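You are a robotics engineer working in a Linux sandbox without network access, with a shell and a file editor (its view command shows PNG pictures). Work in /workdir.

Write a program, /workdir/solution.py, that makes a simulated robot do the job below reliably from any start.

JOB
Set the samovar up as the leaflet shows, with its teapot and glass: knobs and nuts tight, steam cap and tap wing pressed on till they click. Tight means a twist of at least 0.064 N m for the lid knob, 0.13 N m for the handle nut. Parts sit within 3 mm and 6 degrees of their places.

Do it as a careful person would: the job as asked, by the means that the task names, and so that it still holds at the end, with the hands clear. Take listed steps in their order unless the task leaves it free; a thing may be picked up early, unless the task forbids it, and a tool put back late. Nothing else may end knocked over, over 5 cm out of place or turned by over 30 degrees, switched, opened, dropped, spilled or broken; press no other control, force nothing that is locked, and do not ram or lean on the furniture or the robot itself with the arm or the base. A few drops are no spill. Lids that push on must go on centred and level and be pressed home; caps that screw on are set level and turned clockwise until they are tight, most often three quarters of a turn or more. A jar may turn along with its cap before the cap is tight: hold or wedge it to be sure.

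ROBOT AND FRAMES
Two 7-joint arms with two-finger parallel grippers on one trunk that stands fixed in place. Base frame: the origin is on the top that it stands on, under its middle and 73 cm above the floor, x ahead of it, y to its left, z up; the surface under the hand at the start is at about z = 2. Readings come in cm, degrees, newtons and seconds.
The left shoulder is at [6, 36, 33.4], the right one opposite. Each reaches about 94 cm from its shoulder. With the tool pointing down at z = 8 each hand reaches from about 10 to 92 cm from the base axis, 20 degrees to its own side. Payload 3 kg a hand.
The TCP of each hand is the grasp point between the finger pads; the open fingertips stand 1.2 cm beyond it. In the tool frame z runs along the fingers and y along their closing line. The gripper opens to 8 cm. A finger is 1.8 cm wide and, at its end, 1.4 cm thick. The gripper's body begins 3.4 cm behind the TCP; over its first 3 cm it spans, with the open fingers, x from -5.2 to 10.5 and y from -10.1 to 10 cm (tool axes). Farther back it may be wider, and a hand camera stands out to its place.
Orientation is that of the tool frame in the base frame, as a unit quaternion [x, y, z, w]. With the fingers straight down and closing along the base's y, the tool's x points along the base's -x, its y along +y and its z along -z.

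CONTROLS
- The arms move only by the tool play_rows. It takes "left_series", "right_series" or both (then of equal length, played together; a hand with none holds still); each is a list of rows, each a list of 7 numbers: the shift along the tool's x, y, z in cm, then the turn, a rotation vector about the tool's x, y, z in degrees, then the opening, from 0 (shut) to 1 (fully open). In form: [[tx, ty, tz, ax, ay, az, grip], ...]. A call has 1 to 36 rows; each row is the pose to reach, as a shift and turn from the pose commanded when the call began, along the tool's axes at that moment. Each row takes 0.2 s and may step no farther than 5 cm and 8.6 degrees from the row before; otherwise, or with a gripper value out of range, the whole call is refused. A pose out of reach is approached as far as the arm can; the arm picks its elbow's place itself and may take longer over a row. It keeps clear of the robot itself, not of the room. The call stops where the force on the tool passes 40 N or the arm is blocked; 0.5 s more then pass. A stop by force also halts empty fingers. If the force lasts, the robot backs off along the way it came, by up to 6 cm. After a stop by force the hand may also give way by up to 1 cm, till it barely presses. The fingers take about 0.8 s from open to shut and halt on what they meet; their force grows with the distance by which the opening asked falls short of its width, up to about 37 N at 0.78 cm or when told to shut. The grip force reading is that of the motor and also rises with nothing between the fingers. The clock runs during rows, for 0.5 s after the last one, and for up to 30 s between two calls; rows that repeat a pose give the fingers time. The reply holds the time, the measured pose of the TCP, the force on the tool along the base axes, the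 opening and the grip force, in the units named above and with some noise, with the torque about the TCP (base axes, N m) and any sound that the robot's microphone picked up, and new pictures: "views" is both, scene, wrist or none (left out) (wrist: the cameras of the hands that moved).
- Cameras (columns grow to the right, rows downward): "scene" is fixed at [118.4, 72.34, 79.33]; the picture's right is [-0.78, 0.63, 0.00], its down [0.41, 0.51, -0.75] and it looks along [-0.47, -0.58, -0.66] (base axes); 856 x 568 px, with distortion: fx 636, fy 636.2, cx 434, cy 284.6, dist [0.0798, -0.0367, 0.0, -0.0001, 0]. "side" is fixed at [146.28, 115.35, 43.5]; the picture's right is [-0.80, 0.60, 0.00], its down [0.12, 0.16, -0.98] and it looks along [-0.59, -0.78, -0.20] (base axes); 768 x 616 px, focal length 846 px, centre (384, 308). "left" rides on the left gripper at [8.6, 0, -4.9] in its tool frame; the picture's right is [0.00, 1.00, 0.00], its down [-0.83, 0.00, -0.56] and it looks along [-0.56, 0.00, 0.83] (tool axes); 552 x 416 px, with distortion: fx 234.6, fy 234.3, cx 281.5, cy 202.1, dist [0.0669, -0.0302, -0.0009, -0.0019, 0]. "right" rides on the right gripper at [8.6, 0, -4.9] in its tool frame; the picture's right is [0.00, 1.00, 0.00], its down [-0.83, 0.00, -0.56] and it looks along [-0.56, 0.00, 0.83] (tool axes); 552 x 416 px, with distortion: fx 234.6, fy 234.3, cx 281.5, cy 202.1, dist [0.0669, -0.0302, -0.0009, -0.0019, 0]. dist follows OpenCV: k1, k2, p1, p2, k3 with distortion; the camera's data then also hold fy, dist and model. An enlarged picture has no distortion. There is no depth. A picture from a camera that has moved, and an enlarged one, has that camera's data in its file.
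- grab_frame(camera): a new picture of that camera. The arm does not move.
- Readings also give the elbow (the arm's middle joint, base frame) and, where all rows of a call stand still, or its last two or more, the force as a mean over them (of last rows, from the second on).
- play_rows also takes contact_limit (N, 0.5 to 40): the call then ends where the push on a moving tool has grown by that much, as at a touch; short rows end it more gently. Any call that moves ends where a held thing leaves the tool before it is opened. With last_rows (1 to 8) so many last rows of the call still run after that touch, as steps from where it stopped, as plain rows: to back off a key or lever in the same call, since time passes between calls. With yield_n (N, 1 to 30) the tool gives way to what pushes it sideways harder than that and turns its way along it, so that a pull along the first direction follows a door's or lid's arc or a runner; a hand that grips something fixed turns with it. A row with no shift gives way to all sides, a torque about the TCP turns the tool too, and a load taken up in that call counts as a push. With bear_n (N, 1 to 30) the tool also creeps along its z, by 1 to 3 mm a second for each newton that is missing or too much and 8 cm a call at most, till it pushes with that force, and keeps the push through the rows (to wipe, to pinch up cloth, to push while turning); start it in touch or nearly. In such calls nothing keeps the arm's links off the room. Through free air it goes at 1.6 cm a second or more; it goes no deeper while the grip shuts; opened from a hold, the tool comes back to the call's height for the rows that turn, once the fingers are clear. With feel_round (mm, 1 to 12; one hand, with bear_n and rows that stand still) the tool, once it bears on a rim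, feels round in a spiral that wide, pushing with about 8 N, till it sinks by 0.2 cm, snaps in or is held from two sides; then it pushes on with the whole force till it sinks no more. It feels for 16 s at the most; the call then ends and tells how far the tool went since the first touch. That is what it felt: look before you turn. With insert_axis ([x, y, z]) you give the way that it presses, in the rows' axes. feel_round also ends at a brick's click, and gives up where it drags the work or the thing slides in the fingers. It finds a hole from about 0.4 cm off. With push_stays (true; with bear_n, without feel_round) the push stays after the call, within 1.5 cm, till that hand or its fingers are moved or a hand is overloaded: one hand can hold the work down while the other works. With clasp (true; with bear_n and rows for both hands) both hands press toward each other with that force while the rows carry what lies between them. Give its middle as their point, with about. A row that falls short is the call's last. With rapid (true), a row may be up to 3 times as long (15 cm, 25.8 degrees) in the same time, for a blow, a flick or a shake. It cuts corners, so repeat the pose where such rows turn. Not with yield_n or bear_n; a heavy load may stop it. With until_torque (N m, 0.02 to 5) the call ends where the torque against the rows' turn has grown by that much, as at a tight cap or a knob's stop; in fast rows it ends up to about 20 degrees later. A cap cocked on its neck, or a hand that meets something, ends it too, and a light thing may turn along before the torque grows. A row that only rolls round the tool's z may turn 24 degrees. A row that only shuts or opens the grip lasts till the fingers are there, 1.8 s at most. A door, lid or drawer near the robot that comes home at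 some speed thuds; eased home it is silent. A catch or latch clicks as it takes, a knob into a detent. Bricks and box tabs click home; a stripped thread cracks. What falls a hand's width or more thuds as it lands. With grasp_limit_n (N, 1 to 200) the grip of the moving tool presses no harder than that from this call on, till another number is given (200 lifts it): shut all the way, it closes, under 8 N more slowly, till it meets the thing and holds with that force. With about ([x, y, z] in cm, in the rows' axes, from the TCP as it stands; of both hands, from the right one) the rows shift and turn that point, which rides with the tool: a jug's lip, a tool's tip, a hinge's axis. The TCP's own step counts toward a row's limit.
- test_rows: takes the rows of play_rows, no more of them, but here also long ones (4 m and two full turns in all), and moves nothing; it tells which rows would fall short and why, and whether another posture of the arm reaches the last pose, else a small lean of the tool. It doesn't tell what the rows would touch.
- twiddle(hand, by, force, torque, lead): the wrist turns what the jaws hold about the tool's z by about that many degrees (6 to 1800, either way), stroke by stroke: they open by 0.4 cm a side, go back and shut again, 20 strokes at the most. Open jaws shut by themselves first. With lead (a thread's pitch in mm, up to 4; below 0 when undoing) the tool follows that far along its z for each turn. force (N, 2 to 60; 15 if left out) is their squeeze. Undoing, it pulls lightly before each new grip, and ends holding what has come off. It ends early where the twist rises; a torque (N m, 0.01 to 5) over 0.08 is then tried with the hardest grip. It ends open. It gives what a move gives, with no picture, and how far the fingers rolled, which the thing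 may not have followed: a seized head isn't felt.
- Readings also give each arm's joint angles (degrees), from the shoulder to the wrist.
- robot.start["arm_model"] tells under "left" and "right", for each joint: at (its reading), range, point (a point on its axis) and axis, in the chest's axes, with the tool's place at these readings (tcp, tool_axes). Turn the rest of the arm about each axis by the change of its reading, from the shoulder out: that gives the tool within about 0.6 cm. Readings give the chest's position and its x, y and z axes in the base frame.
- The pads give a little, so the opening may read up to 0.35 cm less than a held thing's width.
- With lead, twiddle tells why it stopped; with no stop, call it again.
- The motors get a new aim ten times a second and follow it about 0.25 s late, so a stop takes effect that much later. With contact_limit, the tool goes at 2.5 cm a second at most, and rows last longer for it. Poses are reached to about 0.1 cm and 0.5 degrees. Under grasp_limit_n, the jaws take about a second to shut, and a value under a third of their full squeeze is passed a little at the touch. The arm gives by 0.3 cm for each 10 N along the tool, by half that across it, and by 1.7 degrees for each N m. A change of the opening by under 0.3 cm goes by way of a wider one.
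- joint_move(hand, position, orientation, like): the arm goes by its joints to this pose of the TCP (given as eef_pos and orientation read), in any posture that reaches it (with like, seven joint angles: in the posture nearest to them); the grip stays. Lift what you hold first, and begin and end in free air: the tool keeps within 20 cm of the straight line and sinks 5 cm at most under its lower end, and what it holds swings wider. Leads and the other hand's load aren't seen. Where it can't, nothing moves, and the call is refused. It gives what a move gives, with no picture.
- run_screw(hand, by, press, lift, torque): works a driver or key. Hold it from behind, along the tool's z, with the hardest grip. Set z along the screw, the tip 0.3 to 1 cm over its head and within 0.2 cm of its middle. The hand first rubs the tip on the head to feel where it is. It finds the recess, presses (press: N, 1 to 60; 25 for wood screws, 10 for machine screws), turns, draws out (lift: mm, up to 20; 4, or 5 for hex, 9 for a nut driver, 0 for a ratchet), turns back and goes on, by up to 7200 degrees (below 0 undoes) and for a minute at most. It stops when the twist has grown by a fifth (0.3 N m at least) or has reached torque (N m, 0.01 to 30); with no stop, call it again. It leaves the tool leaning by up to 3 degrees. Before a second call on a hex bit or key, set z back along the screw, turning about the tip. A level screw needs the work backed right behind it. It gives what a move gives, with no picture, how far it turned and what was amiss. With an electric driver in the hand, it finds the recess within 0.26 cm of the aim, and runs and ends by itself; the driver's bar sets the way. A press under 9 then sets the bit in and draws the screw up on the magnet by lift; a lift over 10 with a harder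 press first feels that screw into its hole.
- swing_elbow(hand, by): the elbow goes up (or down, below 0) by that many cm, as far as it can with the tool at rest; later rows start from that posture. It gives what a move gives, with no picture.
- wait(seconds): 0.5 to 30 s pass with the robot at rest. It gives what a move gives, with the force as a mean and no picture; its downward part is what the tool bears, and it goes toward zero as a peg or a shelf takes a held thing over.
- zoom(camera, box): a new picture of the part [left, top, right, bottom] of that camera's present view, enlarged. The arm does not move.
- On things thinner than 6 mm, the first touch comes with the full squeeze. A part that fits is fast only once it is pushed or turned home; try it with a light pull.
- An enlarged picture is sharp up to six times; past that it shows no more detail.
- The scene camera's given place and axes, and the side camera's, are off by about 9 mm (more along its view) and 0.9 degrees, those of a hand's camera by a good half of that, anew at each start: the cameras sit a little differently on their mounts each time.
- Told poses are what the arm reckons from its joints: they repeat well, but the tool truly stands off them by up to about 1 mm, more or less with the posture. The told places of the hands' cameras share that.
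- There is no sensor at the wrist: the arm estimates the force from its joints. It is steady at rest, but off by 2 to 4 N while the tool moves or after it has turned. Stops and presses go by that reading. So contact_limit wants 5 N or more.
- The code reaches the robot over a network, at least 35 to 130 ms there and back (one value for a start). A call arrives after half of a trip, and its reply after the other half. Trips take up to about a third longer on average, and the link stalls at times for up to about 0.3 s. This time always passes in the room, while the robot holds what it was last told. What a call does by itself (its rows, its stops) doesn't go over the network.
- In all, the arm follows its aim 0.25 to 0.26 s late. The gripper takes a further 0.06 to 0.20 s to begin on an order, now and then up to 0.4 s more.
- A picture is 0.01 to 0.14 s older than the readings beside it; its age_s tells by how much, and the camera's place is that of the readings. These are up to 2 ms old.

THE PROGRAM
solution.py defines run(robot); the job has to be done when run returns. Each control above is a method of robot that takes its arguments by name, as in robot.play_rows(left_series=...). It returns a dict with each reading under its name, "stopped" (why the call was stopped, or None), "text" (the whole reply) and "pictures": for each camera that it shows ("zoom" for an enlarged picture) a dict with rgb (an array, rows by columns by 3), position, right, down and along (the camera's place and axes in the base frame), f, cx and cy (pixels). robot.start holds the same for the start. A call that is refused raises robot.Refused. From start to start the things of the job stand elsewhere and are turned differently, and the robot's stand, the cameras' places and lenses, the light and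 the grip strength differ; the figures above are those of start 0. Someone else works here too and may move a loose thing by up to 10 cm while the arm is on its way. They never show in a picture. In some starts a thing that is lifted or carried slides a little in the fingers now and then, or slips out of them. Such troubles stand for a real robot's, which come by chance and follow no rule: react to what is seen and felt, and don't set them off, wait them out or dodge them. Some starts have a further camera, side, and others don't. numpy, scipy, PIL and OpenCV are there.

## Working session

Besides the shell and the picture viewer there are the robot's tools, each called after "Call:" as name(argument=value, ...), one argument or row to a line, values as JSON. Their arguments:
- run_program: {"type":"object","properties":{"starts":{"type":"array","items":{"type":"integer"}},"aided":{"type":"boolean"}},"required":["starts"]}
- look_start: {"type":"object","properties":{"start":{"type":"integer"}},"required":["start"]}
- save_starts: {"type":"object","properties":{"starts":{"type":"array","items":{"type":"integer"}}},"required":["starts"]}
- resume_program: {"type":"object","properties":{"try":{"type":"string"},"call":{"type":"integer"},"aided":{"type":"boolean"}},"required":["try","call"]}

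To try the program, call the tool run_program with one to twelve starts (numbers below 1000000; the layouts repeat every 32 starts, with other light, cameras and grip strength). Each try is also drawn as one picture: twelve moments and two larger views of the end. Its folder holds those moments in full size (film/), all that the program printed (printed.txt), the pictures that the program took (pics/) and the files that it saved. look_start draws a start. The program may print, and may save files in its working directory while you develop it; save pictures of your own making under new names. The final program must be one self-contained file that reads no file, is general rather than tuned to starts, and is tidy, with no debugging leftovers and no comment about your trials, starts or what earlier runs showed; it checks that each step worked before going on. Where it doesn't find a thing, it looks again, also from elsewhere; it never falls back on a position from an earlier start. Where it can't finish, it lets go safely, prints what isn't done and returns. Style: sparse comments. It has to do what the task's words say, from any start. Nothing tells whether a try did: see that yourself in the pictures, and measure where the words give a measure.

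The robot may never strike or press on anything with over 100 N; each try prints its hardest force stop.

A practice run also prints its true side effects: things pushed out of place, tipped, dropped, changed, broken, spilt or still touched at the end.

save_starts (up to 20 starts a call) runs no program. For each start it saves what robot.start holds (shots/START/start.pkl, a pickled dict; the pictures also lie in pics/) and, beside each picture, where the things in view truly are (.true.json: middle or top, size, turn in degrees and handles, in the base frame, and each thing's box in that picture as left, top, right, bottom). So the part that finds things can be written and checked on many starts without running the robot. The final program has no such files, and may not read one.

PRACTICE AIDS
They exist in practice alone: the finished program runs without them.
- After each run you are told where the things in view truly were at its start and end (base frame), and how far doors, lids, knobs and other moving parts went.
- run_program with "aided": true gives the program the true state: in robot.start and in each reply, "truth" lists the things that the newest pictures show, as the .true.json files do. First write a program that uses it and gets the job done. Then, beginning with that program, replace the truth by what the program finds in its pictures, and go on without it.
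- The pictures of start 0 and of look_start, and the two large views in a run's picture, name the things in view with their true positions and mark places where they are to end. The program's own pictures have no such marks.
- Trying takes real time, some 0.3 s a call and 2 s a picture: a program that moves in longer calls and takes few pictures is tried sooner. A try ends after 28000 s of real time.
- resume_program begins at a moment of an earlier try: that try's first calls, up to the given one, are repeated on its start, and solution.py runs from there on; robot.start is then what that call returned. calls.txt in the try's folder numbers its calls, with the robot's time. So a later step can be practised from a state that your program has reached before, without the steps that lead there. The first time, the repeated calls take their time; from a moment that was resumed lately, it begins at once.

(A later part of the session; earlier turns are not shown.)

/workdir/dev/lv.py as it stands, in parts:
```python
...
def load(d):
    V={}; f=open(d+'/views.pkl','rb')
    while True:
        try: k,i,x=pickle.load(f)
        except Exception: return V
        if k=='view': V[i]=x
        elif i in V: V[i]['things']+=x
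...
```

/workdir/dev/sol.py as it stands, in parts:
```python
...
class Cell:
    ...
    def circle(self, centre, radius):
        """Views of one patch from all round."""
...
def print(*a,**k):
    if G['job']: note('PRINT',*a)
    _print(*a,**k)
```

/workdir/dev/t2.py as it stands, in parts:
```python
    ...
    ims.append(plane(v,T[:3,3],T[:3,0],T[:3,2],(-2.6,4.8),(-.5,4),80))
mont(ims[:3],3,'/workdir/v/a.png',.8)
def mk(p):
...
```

```bash
cd /workdir; cp solution.py dev/final_038.py; ls runs/038_start6151; ls runs/038_start6151/pics | wc -l; ls runs/038_start6151/pics | tail -12; cat runs/038_start6151/printed.txt | cut -c1-200; cat runs/038_start6151/pics/$(ls runs/038_start6151/pics | grep json | tail -1) | cut -c1-600; grep -c . runs/038_start6151/calls.txt; grep -n "twiddle" runs/038_start6151/calls.txt | tr '\n' ';' | cut -c1-600
```

```text
calls.txt
film
film.png
pics
printed.txt
solution.py
532
973_zoom.json
973_zoom.png
979_zoom.json
979_zoom.png
984_zoom.json
984_zoom.png
985_zoom.json
985_zoom.png
991_zoom.json
991_zoom.png
996_zoom.json
996_zoom.png
the lid slipped out of the fingers; looking again
the lid slipped out of the fingers; looking again
the wing slipped out of the fingers; looking again
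the wing is not where it was; looking again
The samovar is set up.
{"position": [46.99, -12.24, 20.49], "right": [-0.5386, 0.8426, -0.0025], "down": [0.6923, 0.4442, 0.5688], "along": [0.4803, 0.3046, -0.8226], "f": 876.1, "cx": -42.0, "cy": 502.1, "age_s": 0.023}
966
307:307 479.1 s twiddle;370:370 611.4 s twiddle;520:520 904.2 s twiddle;603:603 1095.7 s twiddle;
```

View /workdir/runs/038_start6151/film.png

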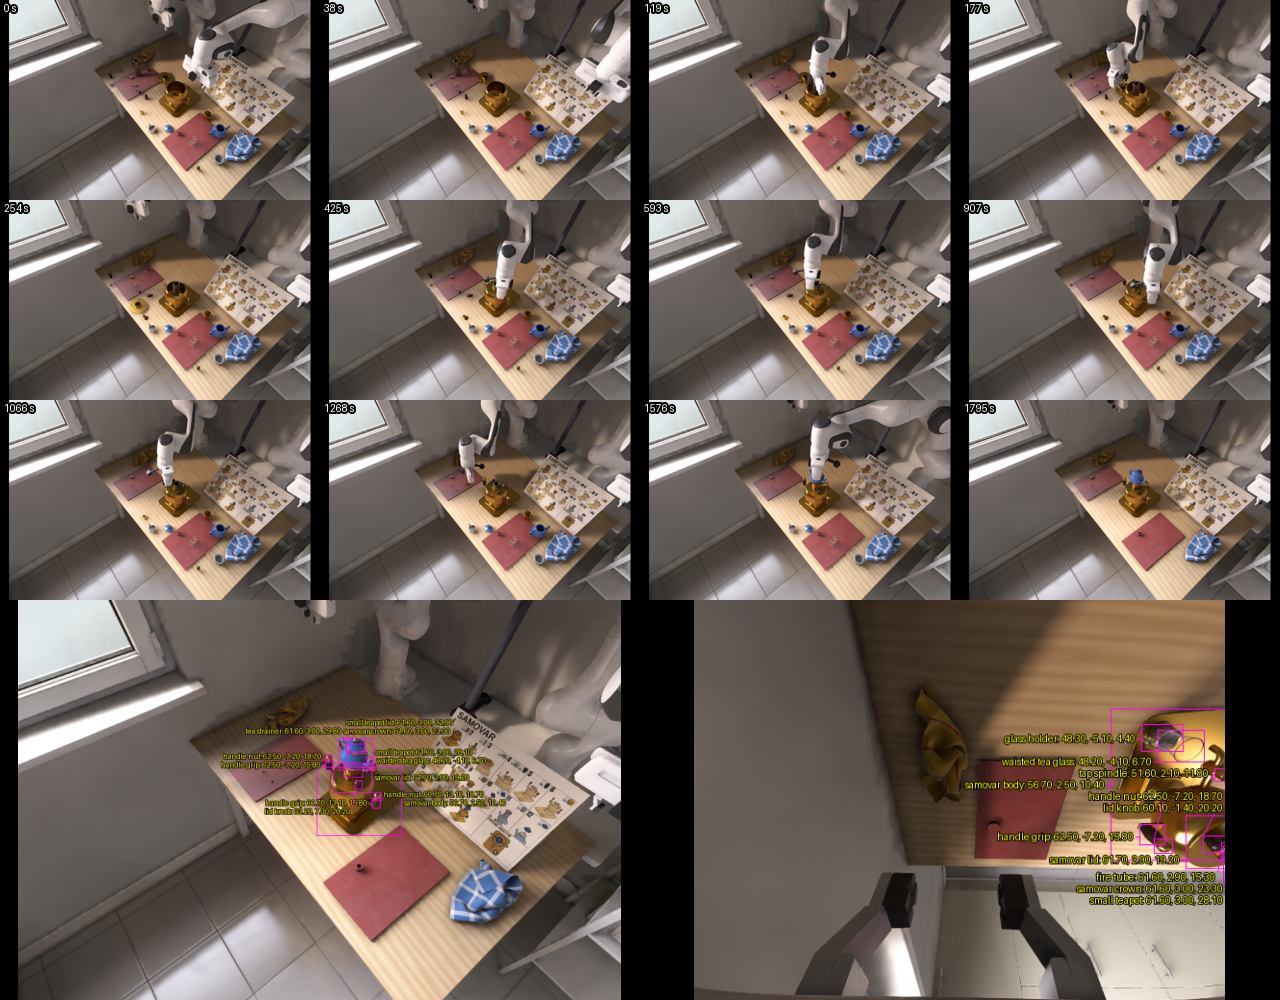

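```bash
cd /workdir; cat > dev/sheet.py <<'EOF'
import sys,glob,json,cv2,numpy as np
def sheet(run,centre,rad,marks,first,last,out='/workdir/v/a.png',S=150,cols=9,maxn=45):
    tiles=[]
    for f in sorted(glob.glob(run+'/pics/*.json'),key=lambda f:int(f.split('/')[-1].split('_')[0])):
        n=int(f.split('/')[-1].split('_')[0])
        if not first<=n<=last: continue
        c=json.load(open(f)); R=np.c_[c['right'],c['down'],c['along']]
        def pr(P):
            Q=(np.array(P,float)-c['position'])@R; r=Q[:2]/Q[2]
            if 'dist' in c: r=r*(1+c['dist'][0]*(r@r)+c['dist'][1]*(r@r)**2)
            return r*c['f']+[c['cx'],c['cy']],Q[2]
        im=cv2.imread(f[:-4]+'png'); uv,z=pr(centre)
        if z<2 or not any(0<pr(m)[0][0]<im.shape[1] and 0<pr(m)[0][1]<im.shape[0] for m in marks): continue
        k=S/2/(rad*c['f']/z); M=np.array([[k,0,S/2-k*uv[0]],[0,k,S/2-k*uv[1]]])
        t=cv2.warpAffine(im,M,(S,S),flags=cv2.INTER_AREA)
        for m in marks: cv2.circle(t,tuple((M@[*pr(m)[0],1]).astype(int).tolist()),2,(0,255,0),-1)
        cv2.putText(t,str(n),(2,12),0,.45,(0,255,255)); tiles.append(t)
    print(len(tiles))
    if len(tiles)>maxn: tiles=[tiles[i] for i in np.linspace(0,len(tiles)-1,maxn).astype(int)]
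    tiles+=[0*tiles[0]]*(-len(tiles)%cols)
    cv2.imwrite(out,np.vstack([np.hstack(tiles[i:i+cols]) for i in range(0,len(tiles),cols)]))
EOF
cd dev; python -c "
from sheet import *
sheet('/workdir/runs/038_start6151',(61.6,2.9,20),9,[(61.2,7.5,21.4),(62.0,-1.7,21.4)],370,999)"
```

```text
19
```

View /workdir/v/a.png

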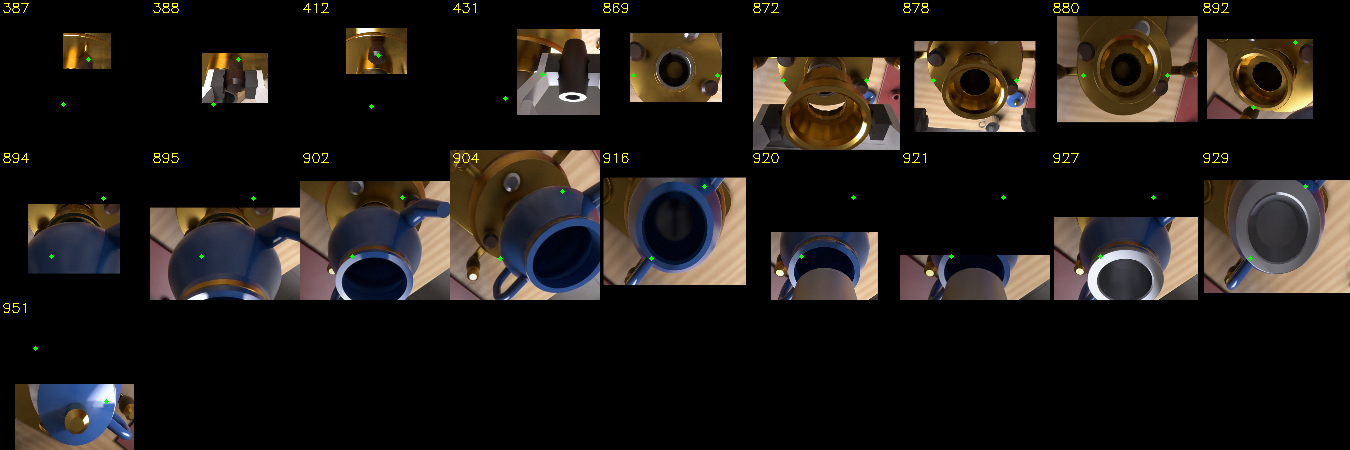

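```bash
cd /workdir; python - <<'EOF'
import cv2,glob,numpy as np
fs=sorted(glob.glob('runs/038_start6151/film/*.png'))[6:]
t=[]
for f in fs:
    im=cv2.imread(f); h,w=im.shape[:2]; cx,cy=int(w*.545),int(h*.44); r=int(w*.085)
    c=cv2.resize(im[cy-r:cy+r,cx-r:cx+r],(400,400),interpolation=cv2.INTER_CUBIC); cv2.putText(c,f.split('/')[-1],(4,16),0,.5,(0,255,255)); t.append(c)
cv2.imwrite('v/a.png',np.vstack([np.hstack(t[:3]),np.hstack(t[3:6])]))
import json
for f in sorted(glob.glob('runs/038_start6151/pics/*.json'),key=lambda f:int(f.split('/')[-1].split('_')[0])):
    n=int(f.split('/')[-1].split('_')[0])
    if 410<n<870:
        c=json.load(open(f)); print(n,np.round(c['position']).astype(int).tolist(),int(c['f']),end='; ')
EOF
```

```text
412 [64, -10, 30] 1184; 414 [62, 0, 32] 956; 419 [72, -37, 14] 1070; 422 [79, -37, 12] 903; 428 [59, 14, 29] 1416; 430 [54, 19, 27] 1411; 431 [54, 19, 27] 661; 438 [54, 20, 24] 857; 440 [59, 15, 29] 1008; 446 [60, 15, 27] 988; 448 [65, 6, 25] 930; 454 [60, 14, 29] 1171; 456 [66, 6, 28] 1411; 457 [66, 6, 28] 667; 464 [66, 6, 25] 887; 466 [60, 14, 27] 855; 469 [76, -15, 9] 560; 471 [81, -19, 7] 1090; 487 [67, -23, 16] 959; 489 [61, -15, 14] 932; 496 [63, -8, 29] 1128; 498 [58, 0, 28] 1411; 499 [58, 0, 28] 663; 506 [58, 0, 25] 874; 508 [63, -9, 27] 916; 512 [75, -46, 15] 994; 514 [72, -53, 13] 1333; 529 [67, -20, 19] 1112; 531 [67, -30, 13] 1297; 539 [61, 12, 28] 993; 541 [63, 5, 27] 1413; 542 [63, 5, 27] 1067; 569 [67, 8, 28] 1262; 574 [60, 14, 29] 1031; 579 [80, -33, 12] 1193; 581 [78, -40, 11] 1288; 600 [58, -30, 9] 646; 602 [50, -30, 8] 1289; 618 [61, -23, 15] 1068; 620 [61, -29, 13] 1293; 626 [63, -6, 30] 1029; 628 [63, -16, 27] 1413; 629 [63, -16, 27] 1086; 656 [70, -12, 28] 1274; 661 [62, -6, 30] 878; 669 [80, 43, 18] 1042; 671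 [86, 43, 16] 1180; 679 [52, 2, 26] 1188; 683 [57, 6, 24] 1411; 684 [57, 6, 24] 925; 690 [58, 6, 24] 1185; 694 [52, 3, 25] 1038; 700 [87, -6, 18] 1083; 702 [84, 0, 16] 908; 704 [87, -6, 18] 1097; 707 [84, 0, 16] 904; 718 [65, -20, 15] 709; 720 [62, -14, 13] 959; 726 [67, -23, 15] 705; 728 [71, -29, 13] 1154; 738 [58, -14, 38] 464; 740 [75, -13, 38] 458; 745 [75, -30, 38] 468; 747 [58, -30, 38] 464; 750 [67, -23, 15] 681; 752 [65, -30, 13] 1068; 769 [51, -16, 16] 911; 771 [57, -16, 15] 969; 785 [56, -22, 8] 457; 789 [49, -22, 7] 1023; 812 [62, -13, 14] 892; 814 [55, -13, 13] 903; 825 [52, -14, 38] 484; 827 [70, -14, 38] 454; 829 [70, -30, 38] 467; 831 [53, -30, 38] 477; 833 [60, -24, 14] 764; 835 [61, -31, 12] 926; 842 [49, 2, 30] 1137; 844 [42, 1, 22] 1411; 845 [42, 1, 22] 700; 851 [42, 1, 23] 858; 853 [49, 1, 28] 852; 861 [48, 24, 18] 535; 863 [43, 23, 14] 661; 869 [61, 3, 36] 771; 
```

View /workdir/v/a.png

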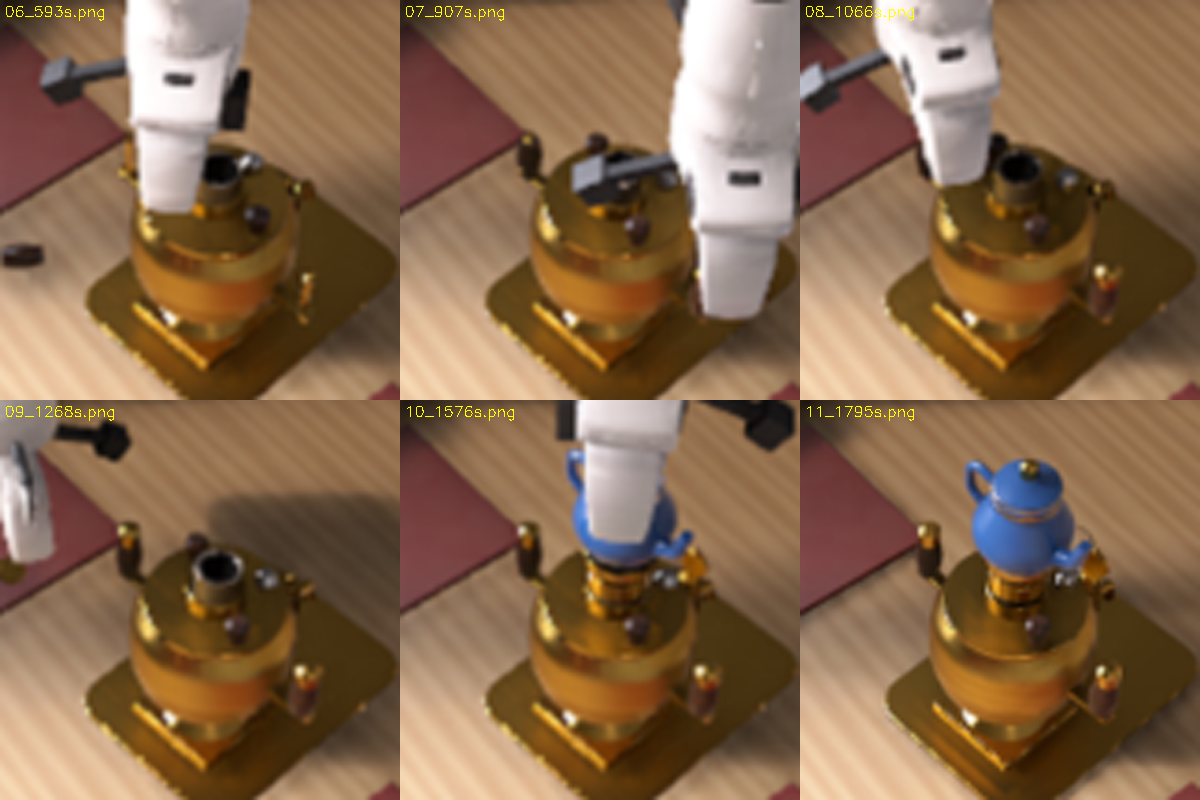

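```bash
cd /workdir; ls; ls src dev; wc -l src/* solution.py; ls runs | tail -20
```

```text
__pycache__
dev
pics
runs
shots
solution.py
src
src_bak027
start0
v
dev:
__pycache__
b0.pkl
base0.py
build.py
bundle.py
d1.py
d2.py
d3.py
d4.py
d5.py
d6.py
dbg.py
ed.py
exp1.py
f1.py
final_038.py
frozen
he0.pkl
hooks.py
jv.py
lc
leaf.pkl
lg
lv.py
m1.py
m10.py
m11.py
m12.py
m13.py
m2.py
m3.py
m4.py
m5.py
m6.py
m7.py
m8.py
m9.py
mats.pkl
mock.py
mont.py
o1
o2
p1.py
p2.py
prof.py
q1.py
q2.py
q3.py
r1.py
r2.py
r3.py
r4.py
r5.py
r6.py
r7.py
scene0.pkl
scene10.pkl
scene12.pkl
scene13.pkl
scene14.pkl
scene15.pkl
scene16.pkl
scene18.pkl
scene2.pkl
scene21.pkl
scene22.pkl
scene23.pkl
scene24.pkl
scene25.pkl
scene26.pkl
scene27.pkl
scene28.pkl
scene29.pkl
scene3.pkl
scene30.pkl
scene31.pkl
scene4.pkl
scene7.pkl
scene8.pkl
scene9.pkl
sheet.py
show.py
sm
sol.py
state_a.pkl
state_b.pkl
state_c.pkl
state_d.pkl
state_e.pkl
state_f.pkl
t1.py
t2.py
truth.py
tune.py

src:
a_head.py
b_shapes.py
c_parts.py
d_kin.py
e_vision.py
f_arm.py
g_scene.py
h_plan.py
i_find.py
j_cell.py
k_job.py
   101 src/a_head.py
   180 src/b_shapes.py
    94 src/c_parts.py
    83 src/d_kin.py
   154 src/e_vision.py
   175 src/f_arm.py
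   195 src/g_scene.py
   259 src/h_plan.py
   244 src/i_find.py
   165 src/j_cell.py
   473 src/k_job.py
  2114 solution.py
  4237 total
037_start36
037_start41
037_start42
037_start46
037_start56
037_start61
037_start90
037_start95
038_start10262
038_start1029
038_start11265
038_start12316
038_start2050
038_start3084
038_start4116
038_start5139
038_start6151
038_start7179
038_start8208
038_start9234
```

```bash
cd /workdir; cat src/k_job.py
```

```text
# ---------------------------------------------------------------- the job

class Job(Cell):
    def __init__(self, robot):
        super().__init__(robot)
        self.surveyed, self.failed, self.origin = False, None, None

    def mate(self, step):
        return self.scene.named(step.mate)[0]

    def seat(self, step):
        return pose(self.body.T[:3, :3], apply(self.mate(step).T, step.seat))

    def mouth(self, step):
        return apply(self.seat(step), step.mouth[0] * level(np.arange(0, 360, 30.0)) + UP * (step.mouth[1] + 0.15))

    def place(self, step):
        """Where the seat belongs, which is elsewhere only if the lid has turned."""
        return pose(self.body.T[:3, :3], self.mate(step).T[:3, 3]) @ pose(p=step.seat)

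    def misfit(self, thing, step):
        """How far a thing is beside and above its place, and by how many degrees it leans or is turned."""
        T = inv(self.place(step)) @ thing.T
        turn = np.abs(wrap(heading(T[:3, 0]) - np.array(step.facings))).min() * bool(thing.shape.trim)
        return np.array([norm(T[:2, 3]), T[2, 3], np.hypot(thing.tilt, turn)])

    def on_post(self, T, step):
        offset = T[:3, 3] - self.seat(step)[:3, 3]
        return PERCH[step.name] and norm(offset[:2]) < 0.45 and offset[2] < PERCH[step.name] + 0.25 and tilt(T) < 25

    def direct_plan(self, step):
        """A function that gives a planner's best way from a pose straight to the step's seat."""
        mouth = self.mouth(step)
        seats = shifted(self.seat(step), UP * LET_GO[step.name]) @ pose(rot("z", np.array(step.facings)))
        threaded = step.name in THREADS

        @remembered
        def extra(planner, arm, tool):
            hidden = 1 - self.in_sight(arm, shifted(tool, UP * (step.entry + 2)), mouth, planner.thing)
            return 1.5 * hidden + (max(300 / max(np.ptp(planner.swing(arm, tool)), 1) - 2.5, 0) if threaded else 0)

        def direct(planner, T=seats[0]):
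            goals = [(0, goal) for goal in ([T] if threaded and self.on_post(T, step) else seats)]
            choices = grasps(step.name, T, [0] if threaded else range(-30, 31, 6), 1)
            return planner.best(T, choices, lambda grasp: goals, 14, extra)

        return direct

    def choose(self, step):
        """The next move for this step: its part to the seat or to a better spot, or another thing out of the way."""
        scene, direct = self.scene, self.direct_plan(step)
        loose = [t for t in scene.things if t.loose]
        things = [t for t in loose if t.name == step.name]
        things = [t for t in things if self.misfit(t, step)[0] < 2] or things
        for ignored in ([], loose):
            planners = [Planner(scene, self.arms, t, *ignored) for t in things]
            plan = cheapest(p.towards(p.thing.T, direct, 0) for p in planners)
            if (not plan or plan.cost > 6) and direct(planners[0]):
                plan = cheapest(p.towards(p.thing.T, direct) for p in planners)
            if plan:
                return self.clearing(plan) if ignored else plan
        if direct(planners[0]):
            for ignored in ([], loose):
                plan = cheapest(Planner(scene, self.arms, t, *ignored).drawing_out() for t in things)
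                if plan:
                    return self.clearing(plan) if ignored else plan
        return self.making_room(step, things[0])

    def clearing(self, plan):
        """A plan that moves the loose thing which is most in the way of another plan."""
        def room(thing):
            obstacles = Obstacles(self.scene, thing.cloud)
            return min(min(obstacles.hand_gap(tool, hand_boxes(plan.grasp.opening, 6)), obstacles.arm_gap(plan.arm, plan.arm.chain.solve(tool)[0]))
                       for tool in np.array([plan.thing.T, plan.goal]) @ plan.grasp.tool)

        return self.removal(min((t for t in self.scene.things if t.loose and t is not plan.thing), key=room))

    def removal(self, thing):
        planner = Planner(self.scene, self.arms, thing)
        plan = planner.aside(thing.T, [thing.T] * 9) or planner.drawing_out()
        if not plan:
            raise Trouble(f"the {thing.name} is in the way")
        return plan

    def swept(self, goal):
        """The things that the tray would meet on its way to the goal."""
        way = inv(between(self.body.T, goal, np.linspace(0.2, 1, 5)))
        return [t for t in self.scene.things if t is not self.body and not t.fitted
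                and any(self.body.shape.covers(apply(back, t.cloud), 0.7).any() for back in way)]

    def sliding(self, goal):
        """A plan that slides the samovar to the goal by the ring on its tray."""
        body, motion = self.body, goal @ inv(self.body.T)
        here, there = (Planner(scene, self.arms, copy.copy(body)) for scene in (self.scene, self.scene.supposing(motion)))
        way = unit((goal - body.T)[:3] @ [*RING, 0, 1])

        def extra(planner, arm, tool):
            return there.cost(arm, motion @ tool, 6.5, 0) + 20 * norm(np.cross(way, tool[:3, 1])) ** 2

        plan = here.best(body.T, grasps("body", body.T, range(-60, 61, 10)), lambda grasp: [(0, body.T)], 20, extra)
        return plan and plan._replace(thing=body, goal=goal, final=False)

    def making_room(self, step, thing):
        """Where the samovar keeps the arms from the part or from its seat: a plan that shifts it, or what hinders that."""
        lever, ring = self.body.T[:3, :3] @ [RING[0] - 1.5, RING[1], 0], apply(self.body.T, [*RING, 0])
        best, trial = (np.inf, None, []), copy.copy(self)
        for length, bearing in itertools.product((4, 7, 10), range(0, 360, 30)):
            pull = length * level(bearing)
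            # Pulled off its centre of mass, the tray turns by about this much of its own accord.
            motion = pose(rot("z", 0.15 * np.cross(lever, pull)[2]), ring + pull) @ pose(p=-ring)
            goal = motion @ self.body.T
            met, x = self.swept(goal), apply(goal, self.body.shape.cloud)[:, 0]
            cost = 1.5 * length + 4 * len(met)
            if cost + 5 < best[0] and all(t.loose for t in met) and x.min() > 44 and x.max() < TABLE_EDGE:
                trial.scene = self.scene.supposing(motion, *met)
                planner = Planner(trial.scene, self.arms, thing)
                seating = trial.direct_plan(step)(planner)
                fetching = seating and planner.aside(thing.T)
                plan = fetching and self.sliding(goal)
                if plan:
                    best = min(best, (cost + seating.cost + fetching.cost + plan.cost / 2, plan, met), key=lambda option: option[0])
        if not best[1]:
            raise Trouble(f"no hand can get the {step.name} to its place")
        return self.removal(best[2][0]) if best[2] else best[1]

    def strayed(self):
        middles = [[0, 0, 0], [5, 0, 0]]
        return norm(apply(self.body.T, middles) - apply(self.home, middles)).max() > 4.4

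    def homing(self):
        """A plan that slides the samovar back to where it stood."""
        met = [t for t in self.swept(self.home) if t.loose]
        return self.removal(met[0]) if met else self.sliding(self.home)

    def measure(self, thing, views):
        """Fits a thing's pose to close views, also from higher up and upside down. Gives whether each view bears it out."""
        shape, others, spin = alone(thing.shape), self.scene.others(thing), 20 / thing.shape.radius * bool(thing.shape.trim)
        before = thing.T  #DBG
        fits = [fit(shape, T, views, freedom(0.15, [4, 4, spin], T[:3, :3]), 0.5, others)
                for T in (thing.T, shifted(thing.T, 0.5 * UP), thing.T @ thing.shape.flip)]
        evidence = [max(support - 0.25, 0) * sum(len(sight(view, thing.shape, T, others)[0]) for view in views) for T, support in fits]
        thing.T = fits[np.argmax(np.multiply(evidence, [1, 0.95, 0.85]))][0]
        if thing.tilt > 5:
            thing.T, _ = fit(shape, thing.T, views, freedom(0.15, [4, 4, spin], thing.T[:3, :3]), 0.5, others)
        raw = thing.tilt  #DBG
        self.scene.settle(thing, 0.25)
        if thing.tilt < 0.1:
            thing.T, _ = fit(shape, thing.T, views, freedom([0.1, 0.1, 0.07], [0, 0, spin / 3]), 0.25, others, 2)
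        supports = [fit(shape, thing.T, [view], freedom(0.02), 0.12, others, 1)[1] for view in views]
        note("measure", thing.name, vec(inv(before) @ thing.T), "at", thing.T[:3, 3], "tilt", raw, "sup", np.array(supports), [int(e) for e in evidence], views=views, things=[thing])  #DBG
        seen = min(filter(None, supports), default=0.0) > 0.27
        thing.credit = float(seen or thing.fast)
        return seen

    def measure_mate(self, step, views, thing):
        """Corrects the mate's pose. Gives False where the views should show it and do not."""
        mate = self.mate(step)
        free = freedom([0.15, 0.15, 0.08], [0, 0, 10 / mate.shape.radius * bool(mate.shape.trim)])
        T, support = fit(alone(mate.shape), mate.T, views, free, 0.5, self.scene.others(mate, thing))
        note("mate", mate.name, apply(T, step.seat) - apply(mate.T, step.seat), vec(inv(mate.T) @ T)[5], "sup", support, views=views, things=[Thing(mate.name, T)])  #DBG
        if support > 0.25:
            mate.T = shifted(T, UP * (mate.T[2, 3] - T[2, 3]))
        return not 0 < support <= 0.25

    def measure_hold(self, arm):
        """Corrects where the load sits in the fingers, across the camera's line of sight."""
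        thing = arm.load
        thing.T = arm.tool @ arm.hold
        view = arm.view(thing.cloud, 0.6)
        free = freedom([0.15, 0.05, 0.15], [1, 3, 2 * bool(thing.shape.trim)], arm.tool[:3, :3])
        T, support = fit(alone(thing.shape), thing.T, [view], free, 0.5, self.scene.others(thing))
        ray = unit(thing.middle - view.eye)
        slide = apply(T, thing.shape.middle) - thing.middle
        if norm(np.cross(slide, ray)) < 0.2:
            T = shifted(T, -ray * dot(slide, ray))
        note("hold", float(dot(slide, ray)), vec(inv(arm.tool) @ T @ inv(arm.hold)), "gap", arm.gap, "sup", support, views=[view], things=[Thing(thing.name, T)])  #DBG
        if support < 0.25:
            raise Trouble(f"the {thing.name} has shifted in the fingers")
        arm.hold = inv(arm.tool) @ T

    def take(self, plan):
        """Looks at the thing closely and grips it. Gives False where what it saw calls for another plan."""
        thing, arm, grasp = plan.thing, plan.arm, plan.grasp
        arm.opening = grasp.opening
        standoff = np.clip(2.5 - apply(inv(grasp.tool), thing.shape.cloud)[:, 2].min(), 4, 6)
        planner, tool, axis = Planner(self.scene, self.arms, thing), thing.T @ grasp.tool, thing.T[:3, 2]
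        if planner.obstacles.headroom(arm, backed(tool, standoff), 0.5) > 0:
            standoff = 6
        if not self.measure(thing, self.approach(arm, backed(tool, standoff), tool, thing.cloud, thing)):
            raise Trouble(f"the {thing.name} is not where it was")
        tool, boxes = thing.T @ grasp.tool, hand_boxes(grasp.opening - 0.3, standoff)
        sunk = max(0.07 - planner.obstacles.above_ground(tool, boxes), 0)
        tool = shifted(tool, UP * sunk)
        if sunk > 0.2 or angle(axis, thing.T[:3, 2]) > 15 or planner.obstacles.hand_gap(tool, boxes) < 0.05:
            note("replan", sunk)  #DBG
            return False
        self.grip(plan, tool, standoff - 0.5)
        hold = inv(arm.tool) @ thing.T
        arm.load, arm.hold = thing, shifted(hold, [0, -apply(hold, grasp.tool[:3, 3])[1], 0])
        return True

    def grip(self, plan, tool, standoff):
        thing, arm, grasp = plan.thing, plan.arm, plan.grasp
        arm.reach(backed(tool, standoff))
        for _ in range(3):
            if not arm.move(tool, step=0.5, contact_limit=9)["stopped"]:
                break
        if norm(arm.tool[:3, 3] - tool[:3, 3]) > 0.3:
            raise Trouble(f"the fingers were held up on their way to the {thing.name}")
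        arm.jaws(0, 20 if thing.name == "glass" or grasp.rough else 200)
        note("took", vec(inv(tool) @ arm.tool), "gap", arm.gap - grasp.width, "f", arm.force)  #DBG
        if not (0.2 if grasp.rough else grasp.width - 0.45) < arm.gap < grasp.width + 0.25:
            raise Trouble(f"the fingers missed the {thing.name}")

    def slide(self, plan):
        arm, grasp, step = plan.arm, plan.grasp, next(step for step in STEPS if step.name == "holder")
        arm.opening, tool = grasp.opening, self.body.T @ grasp.tool
        self.surveyed = False
        if self.measure_mate(step, self.approach(arm, backed(tool, 4.5), tool, self.mouth(step)), None):
            start, end = shifted(np.array([self.body.T, plan.goal]) @ grasp.tool, -0.1 * UP)
            self.grip(plan, start, 4)
            arm.move(end, step=0.3, contact_limit=32)
            note("slid", vec(inv(end) @ arm.tool), arm.force, arm.gap, "expect", plan.goal[:2, 3], heading(plan.goal[:3, 0]))  #DBG
            done = 1 - norm((end - arm.tool)[:3, 3]) / norm((end - start)[:3, 3])
            self.scene.slide(between(self.body.T, plan.goal, done) @ inv(self.body.T))
            arm.jaws(grasp.opening)
            arm.move(shifted(arm.tool, 4 * UP), step=1.5)

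    def lift(self, arm, height=1.5):
        """Raises the load, unless a light pull shows it to be fast."""
        thing, start, raised = arm.load, arm.tool, shifted(arm.tool, height * UP)
        thing.T = start @ arm.hold
        if thing.cloud[:, 2].min() < MAT + 0.2 and self.scene.obstacles(thing).headroom(arm, start, 0.1) > 4:
            raised = backed(start, 6)
        for _ in range(0 if thing.fast else 3):
            before = arm.tool[2, 3]
            stop = arm.move(raised, step=0.4, contact_limit=12)["stopped"]
            if not stop and not self.hooked(arm):
                return True
            note("lift stop", arm.tool[2, 3] - before, arm.force)  #DBG
            if not stop or arm.tool[2, 3] - before < 0.6:
                self.lower(arm, thing.T, 0)
                break
        return False

    def hooked(self, arm):
        """Whether the part that a fastener sat on has risen with it."""
        foot = arm.load.T[:3, 3]
        under = min((t for t in self.scene.things if t.fitted), key=lambda t: norm(t.cloud - foot).min(), default=None)
        if not (PERCH[arm.load.name] and under and norm(under.cloud - foot).min() < 1.3):
            return False
        views, others = [arm.view(under.cloud, 1)], self.scene.others(under, arm.load)
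        stayed, rose = (fit(alone(under.shape), T, views, freedom(0.1, 2), 0.4, others)[1]
                        for T in (under.T, arm.tool @ arm.hold @ inv(arm.load.T) @ under.T))
        note("hooked", under.name, stayed, rose, views=views, things=[under])  #DBG
        return rose > stayed

    def lower(self, arm, goal, beyond):
        """Lets the load down onto the goal till it bears. Gives how far above the goal it stays."""
        for _ in range(4):
            before = arm.tool[2, 3]
            stop = arm.move(shifted(goal, -beyond * UP) @ inv(arm.hold), step=0.2, contact_limit=6)["stopped"]
            note("lower", vec(inv(goal) @ arm.tool @ arm.hold), "f", arm.force, "gap", arm.gap, bool(stop))  #DBG
            above = (arm.tool @ arm.hold)[2, 3] - goal[2, 3]
            if not stop or above < 0.1 or before - arm.tool[2, 3] < 0.1:
                break
        return above

    def let_go(self, arm, away=UP):
        arm.load.T, arm.load = arm.tool @ arm.hold, None
        if arm.opening == 0:
            arm.jaws(arm.gap + 0.9)
        arm.reach(shifted(arm.tool, 4 * away), step=1.5)

    def set_down(self, arm, goal, doubt=0.9):
        thing = arm.load
        self.go(arm, shifted(goal, (doubt + 1.1) * UP) @ inv(arm.hold))
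        arm.reach(shifted(goal, doubt * UP) @ inv(arm.hold))
        self.lower(arm, goal, 0.15)
        self.let_go(arm, -arm.tool[:3, 2])
        self.scene.drop(thing)

    def insert(self, arm, step, spin):
        """Brings the load over its mate, measures both and lets it down onto its seat."""
        thing, slack = arm.load, max(PERCH[step.name] + 0.22, min(step.entry / 2, 0.5))
        for _ in range(3):
            work = self.seat(step) @ spin @ inv(arm.hold)
            if not self.measure_mate(step, self.approach(arm, shifted(work, UP * (step.entry + 2)), work, self.mouth(step)), thing):
                raise Moved(f"the {step.mate} is not where it was")
            self.measure_hold(arm)
            goal = shifted(self.seat(step) @ spin, UP * LET_GO[step.name])
            for height in (1.2, 0.5):
                arm.reach(shifted(self.seat(step) @ spin, UP * (step.entry + height)) @ inv(arm.hold))
            above = self.lower(arm, goal, 0 if LET_GO[step.name] else 0.35)
            if above > max(slack, 0.8 * step.entry - 0.4 - LET_GO[step.name]):
                down = (arm.tool[:3, :3].T @ -UP).round(4).tolist()
                arm.play([arm.tool] * 2, bear_n=8, feel_round=3, insert_axis=down)
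                above = self.lower(arm, pose(goal[:3, :3], (*(arm.tool @ arm.hold)[:2, 3], goal[2, 3])), 0 if LET_GO[step.name] else 0.35)
            if above < slack or not self.lift(arm, step.entry + 1.5 - above):
                return
        raise Trouble(f"the {step.name} does not go onto the {step.mate}")

    def press(self, arm):
        for force in (15, 22, 30):
            if not arm.load.fast:
                arm.move(shifted(arm.tool, -1.3 * UP), step=0.1, contact_limit=force)
                note("press", force, arm.tool[:3, 3], arm.force)  #DBG

    def tighten(self, arm, step):
        """Runs the load down its thread, stroke by stroke within the hand's room, and turns on till the twist is felt."""
        thing, (pitch, length, twist) = arm.load, THREADS[step.name]
        home = shifted(arm.tool, -UP * pitch * max(length - thing.screwed, 0) / 360)
        low, high = Planner(self.scene, self.arms, thing).swing(arm, home)
        high = min(high, max(low + 160, 80))
        low, room, arm.opening = max(low, high - 160), high, 2.7
        if step.name in G["lazy"]: arm.stroke(room, arm.tool); return True  #DBG
        limit = max(thing.screwed, length) + 500
        while thing.screwed < limit and high - low > 10:
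            turn = np.clip(length - 40 - thing.screwed, 0, room)
            thing.screwed += turn
            if room > 10 and not turn:
                reply = arm.call("twiddle", hand=arm.hand, by=room, force=250 * twist, torque=twist, lead=10 * pitch)
                thing.screwed += max(reply.get("fingers rolled", 0), 10)
                note("tighten", low, high, thing.screwed, reply["stopped"], reply.get("strokes"), arm.force)  #DBG
                if reply["stopped"]:
                    return "torque asked for" in reply["stopped"]
            arm.stroke(turn, backed(home, pitch * max(length - thing.screwed, 0) / 360) @ pose(rot("z", low)))
            room = high - low
        return False

    def verify(self, arm, thing, step):
        """Whether the part is seen in its place. The first checks ask for more than is needed."""
        thing.T = expected = pose(align(thing.T[:3, 2], UP) @ thing.T[:3, :3], (*thing.T[:2, 3], self.seat(step)[2, 3]))
        views = [arm.view(thing.cloud, 1.2)]
        self.go(arm, self.vantage(arm, arm.tool, thing.cloud[::40], thing))
        views.append(arm.view(thing.cloud, 1.2))
        if not self.measure(thing, views):
            thing.T = expected
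            return False
        if step.mate == "lid" or self.misfit(thing, step)[0] > 0.2:
            self.measure_mate(step, views, None)
        misfit = self.misfit(thing, step)
        if step.name in G["lazy"]: misfit[1] -= PERCH[step.name]  #DBG
        note("VERIFY", step.name, misfit)  #DBG
        share = min(0.6 + 0.15 * thing.checks, 0.95)
        thing.checks += 1
        if (np.abs(misfit) > [0.3 * share, 0.27, 6 * share]).any():
            return False
        thing.T = shifted(thing.T, -misfit[1] * UP)
        return True

    def turn_lid(self, arm, step):
        """Turns the lid by the held fastener till that is in its place."""
        centre = self.mate(step).T[:3, 3]
        turn = heading(self.place(step)[:3, 3] - centre) - heading(arm.load.T[:3, 3] - centre)
        arm.move(pose(rot("z", turn), centre) @ pose(p=-centre) @ arm.tool, step=0.2)

    def fit_part(self, plan, step):
        arm, thing = plan.arm, plan.thing
        spin = pose(self.seat(step)[:3, :3].T @ plan.goal[:3, :3])
        if not self.on_post(thing.T, step) and self.lift(arm):
            self.insert(arm, step, spin)
        elif self.misfit(thing, step)[0] > 2:
            raise Trouble(f"the {thing.name} is caught")
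        elif step.mate == "lid":
            self.turn_lid(arm, step)
        elif thing.shape.trim:
            arm.move(pose(plan.goal[:3, :3], thing.T[:3, 3]) @ inv(arm.hold))
        if step.name in CLICKING:
            self.press(arm)
        elif step.name in THREADS and not thing.fast:
            thing.fast = self.tighten(arm, step)
        self.let_go(arm)
        thing.fitted = self.verify(arm, thing, step) and (thing.fast or not PERCH[step.name])

    def free_hand(self, arm):
        """Puts down whatever the hand still holds, and lifts the hand clear."""
        if arm.load and arm.opening == 0 and self.lift(arm):
            arm.load.T, tool = arm.tool @ arm.hold, inv(arm.hold)
            grasp = Grasp(tool, arm.gap + 0.1, np.degrees(np.arctan2(tool[2, 0], -tool[2, 2])), 0)
            planner = Planner(self.scene, self.arms, arm.load)
            _, goal = planner.delivery(arm, grasp, planner.rests)
            self.set_down(arm, self.origin if goal is None else goal, 3)
        elif arm.load:
            self.let_go(arm)
        else:
            arm.jaws(min(arm.gap + 0.9, 8))
            arm.move(backed(arm.tool, 6 if self.scene.obstacles().headroom(arm, arm.tool, 1) > 0 else 2), step=1.5, contact_limit=20)

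    def prepare(self):
        for arm in self.arms:
            if not arm.calibrate():
                self.park(arm)
                arm.calibrate()

    def regain(self, name):
        """Frees the hand and looks again after a failed move, and makes sure that the named part is known."""
        if self.failed:
            self.free_hand(self.failed.arm)
            self.look_around(self.failed.thing.middle, 15)
            self.surveyed &= not self.scene.lacks(self.failed.thing.name)
            self.failed = None
        while not self.surveyed or name and not any(t.loose for t in self.scene.named(name)):
            if self.sweeps > 9:
                raise Trouble(f"the {name or 'samovar'} was not found")
            self.survey()
            self.surveyed = self.sweeps > 1 or not any(map(self.scene.lacks, SHAPES))

    def carry_out(self, plan, step):
        """Gives whether the step's part is now in its place."""
        self.failed, self.origin = plan, plan.thing.T
        dbg_plan(plan)  #DBG
        poses = [(plan.arm.hand, T @ plan.grasp.tool) for T in (plan.thing.T, plan.goal)]
        self.scene.mishaps.append(poses[0])
        if plan.thing is self.body:
            self.slide(plan)
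            self.scene.mishaps.pop()
        elif self.take(plan):
            self.scene.mishaps[-1] = poses[1]
            if plan.final:
                self.fit_part(plan, step)
            elif self.lift(plan.arm):
                self.set_down(plan.arm, plan.goal)
            else:
                raise Trouble(f"the {plan.thing.name} is caught")
            if plan.thing.fitted or not plan.final:
                self.scene.mishaps.pop()
        self.failed = None
        return plan.thing.fitted

    def install(self, step):
        fitted = False
        for _ in range(20):
            if _ >= G["tries"]: raise Trouble("debug limit")  #DBG
            try:
                self.regain(None if fitted else step.name)
                dbg_step(self, step)  #DBG
                plan = self.strayed() and self.homing() if fitted else self.choose(step)
                if not plan:
                    return
                fitted |= self.carry_out(plan, step)
            except SETBACKS as trouble:
                if not isinstance(trouble, Trouble): note("PRINT", __import__("traceback").format_exc())  #DBG
                print(f"{trouble}; looking again")
                self.surveyed &= bool(self.failed) and not isinstance(trouble, Moved)
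        if not fitted:
            raise Trouble(f"the {step.name} could not be fitted")

    def withdraw(self, arm):
        for _ in range(4):
            with contextlib.suppress(*SETBACKS):
                if arm.load:
                    self.free_hand(arm)
                return self.park(arm)
        print(f"Not done: taking the {arm.hand} hand clear.")


def run(robot):
    cv2.setNumThreads(1)
    job, left = Job(robot), list(STEPS)
    job, left = dbg_start(robot, job, left)  #DBG
    try:
        if not job.sweeps:  #DBG
            job.prepare()
        while left:
            job.install(left[0])
            left.pop(0)
        print("Not done: sliding the samovar back." if job.strayed() else "The samovar is set up.")
    except SETBACKS as trouble:
        print(f"Stopped: {trouble}. Not done: {', '.join(step.name for step in left)}.")
    for arm in sorted(job.arms, key=lambda arm: not arm.load):
        job.withdraw(arm)
    dbg_end(job)  #DBG
```

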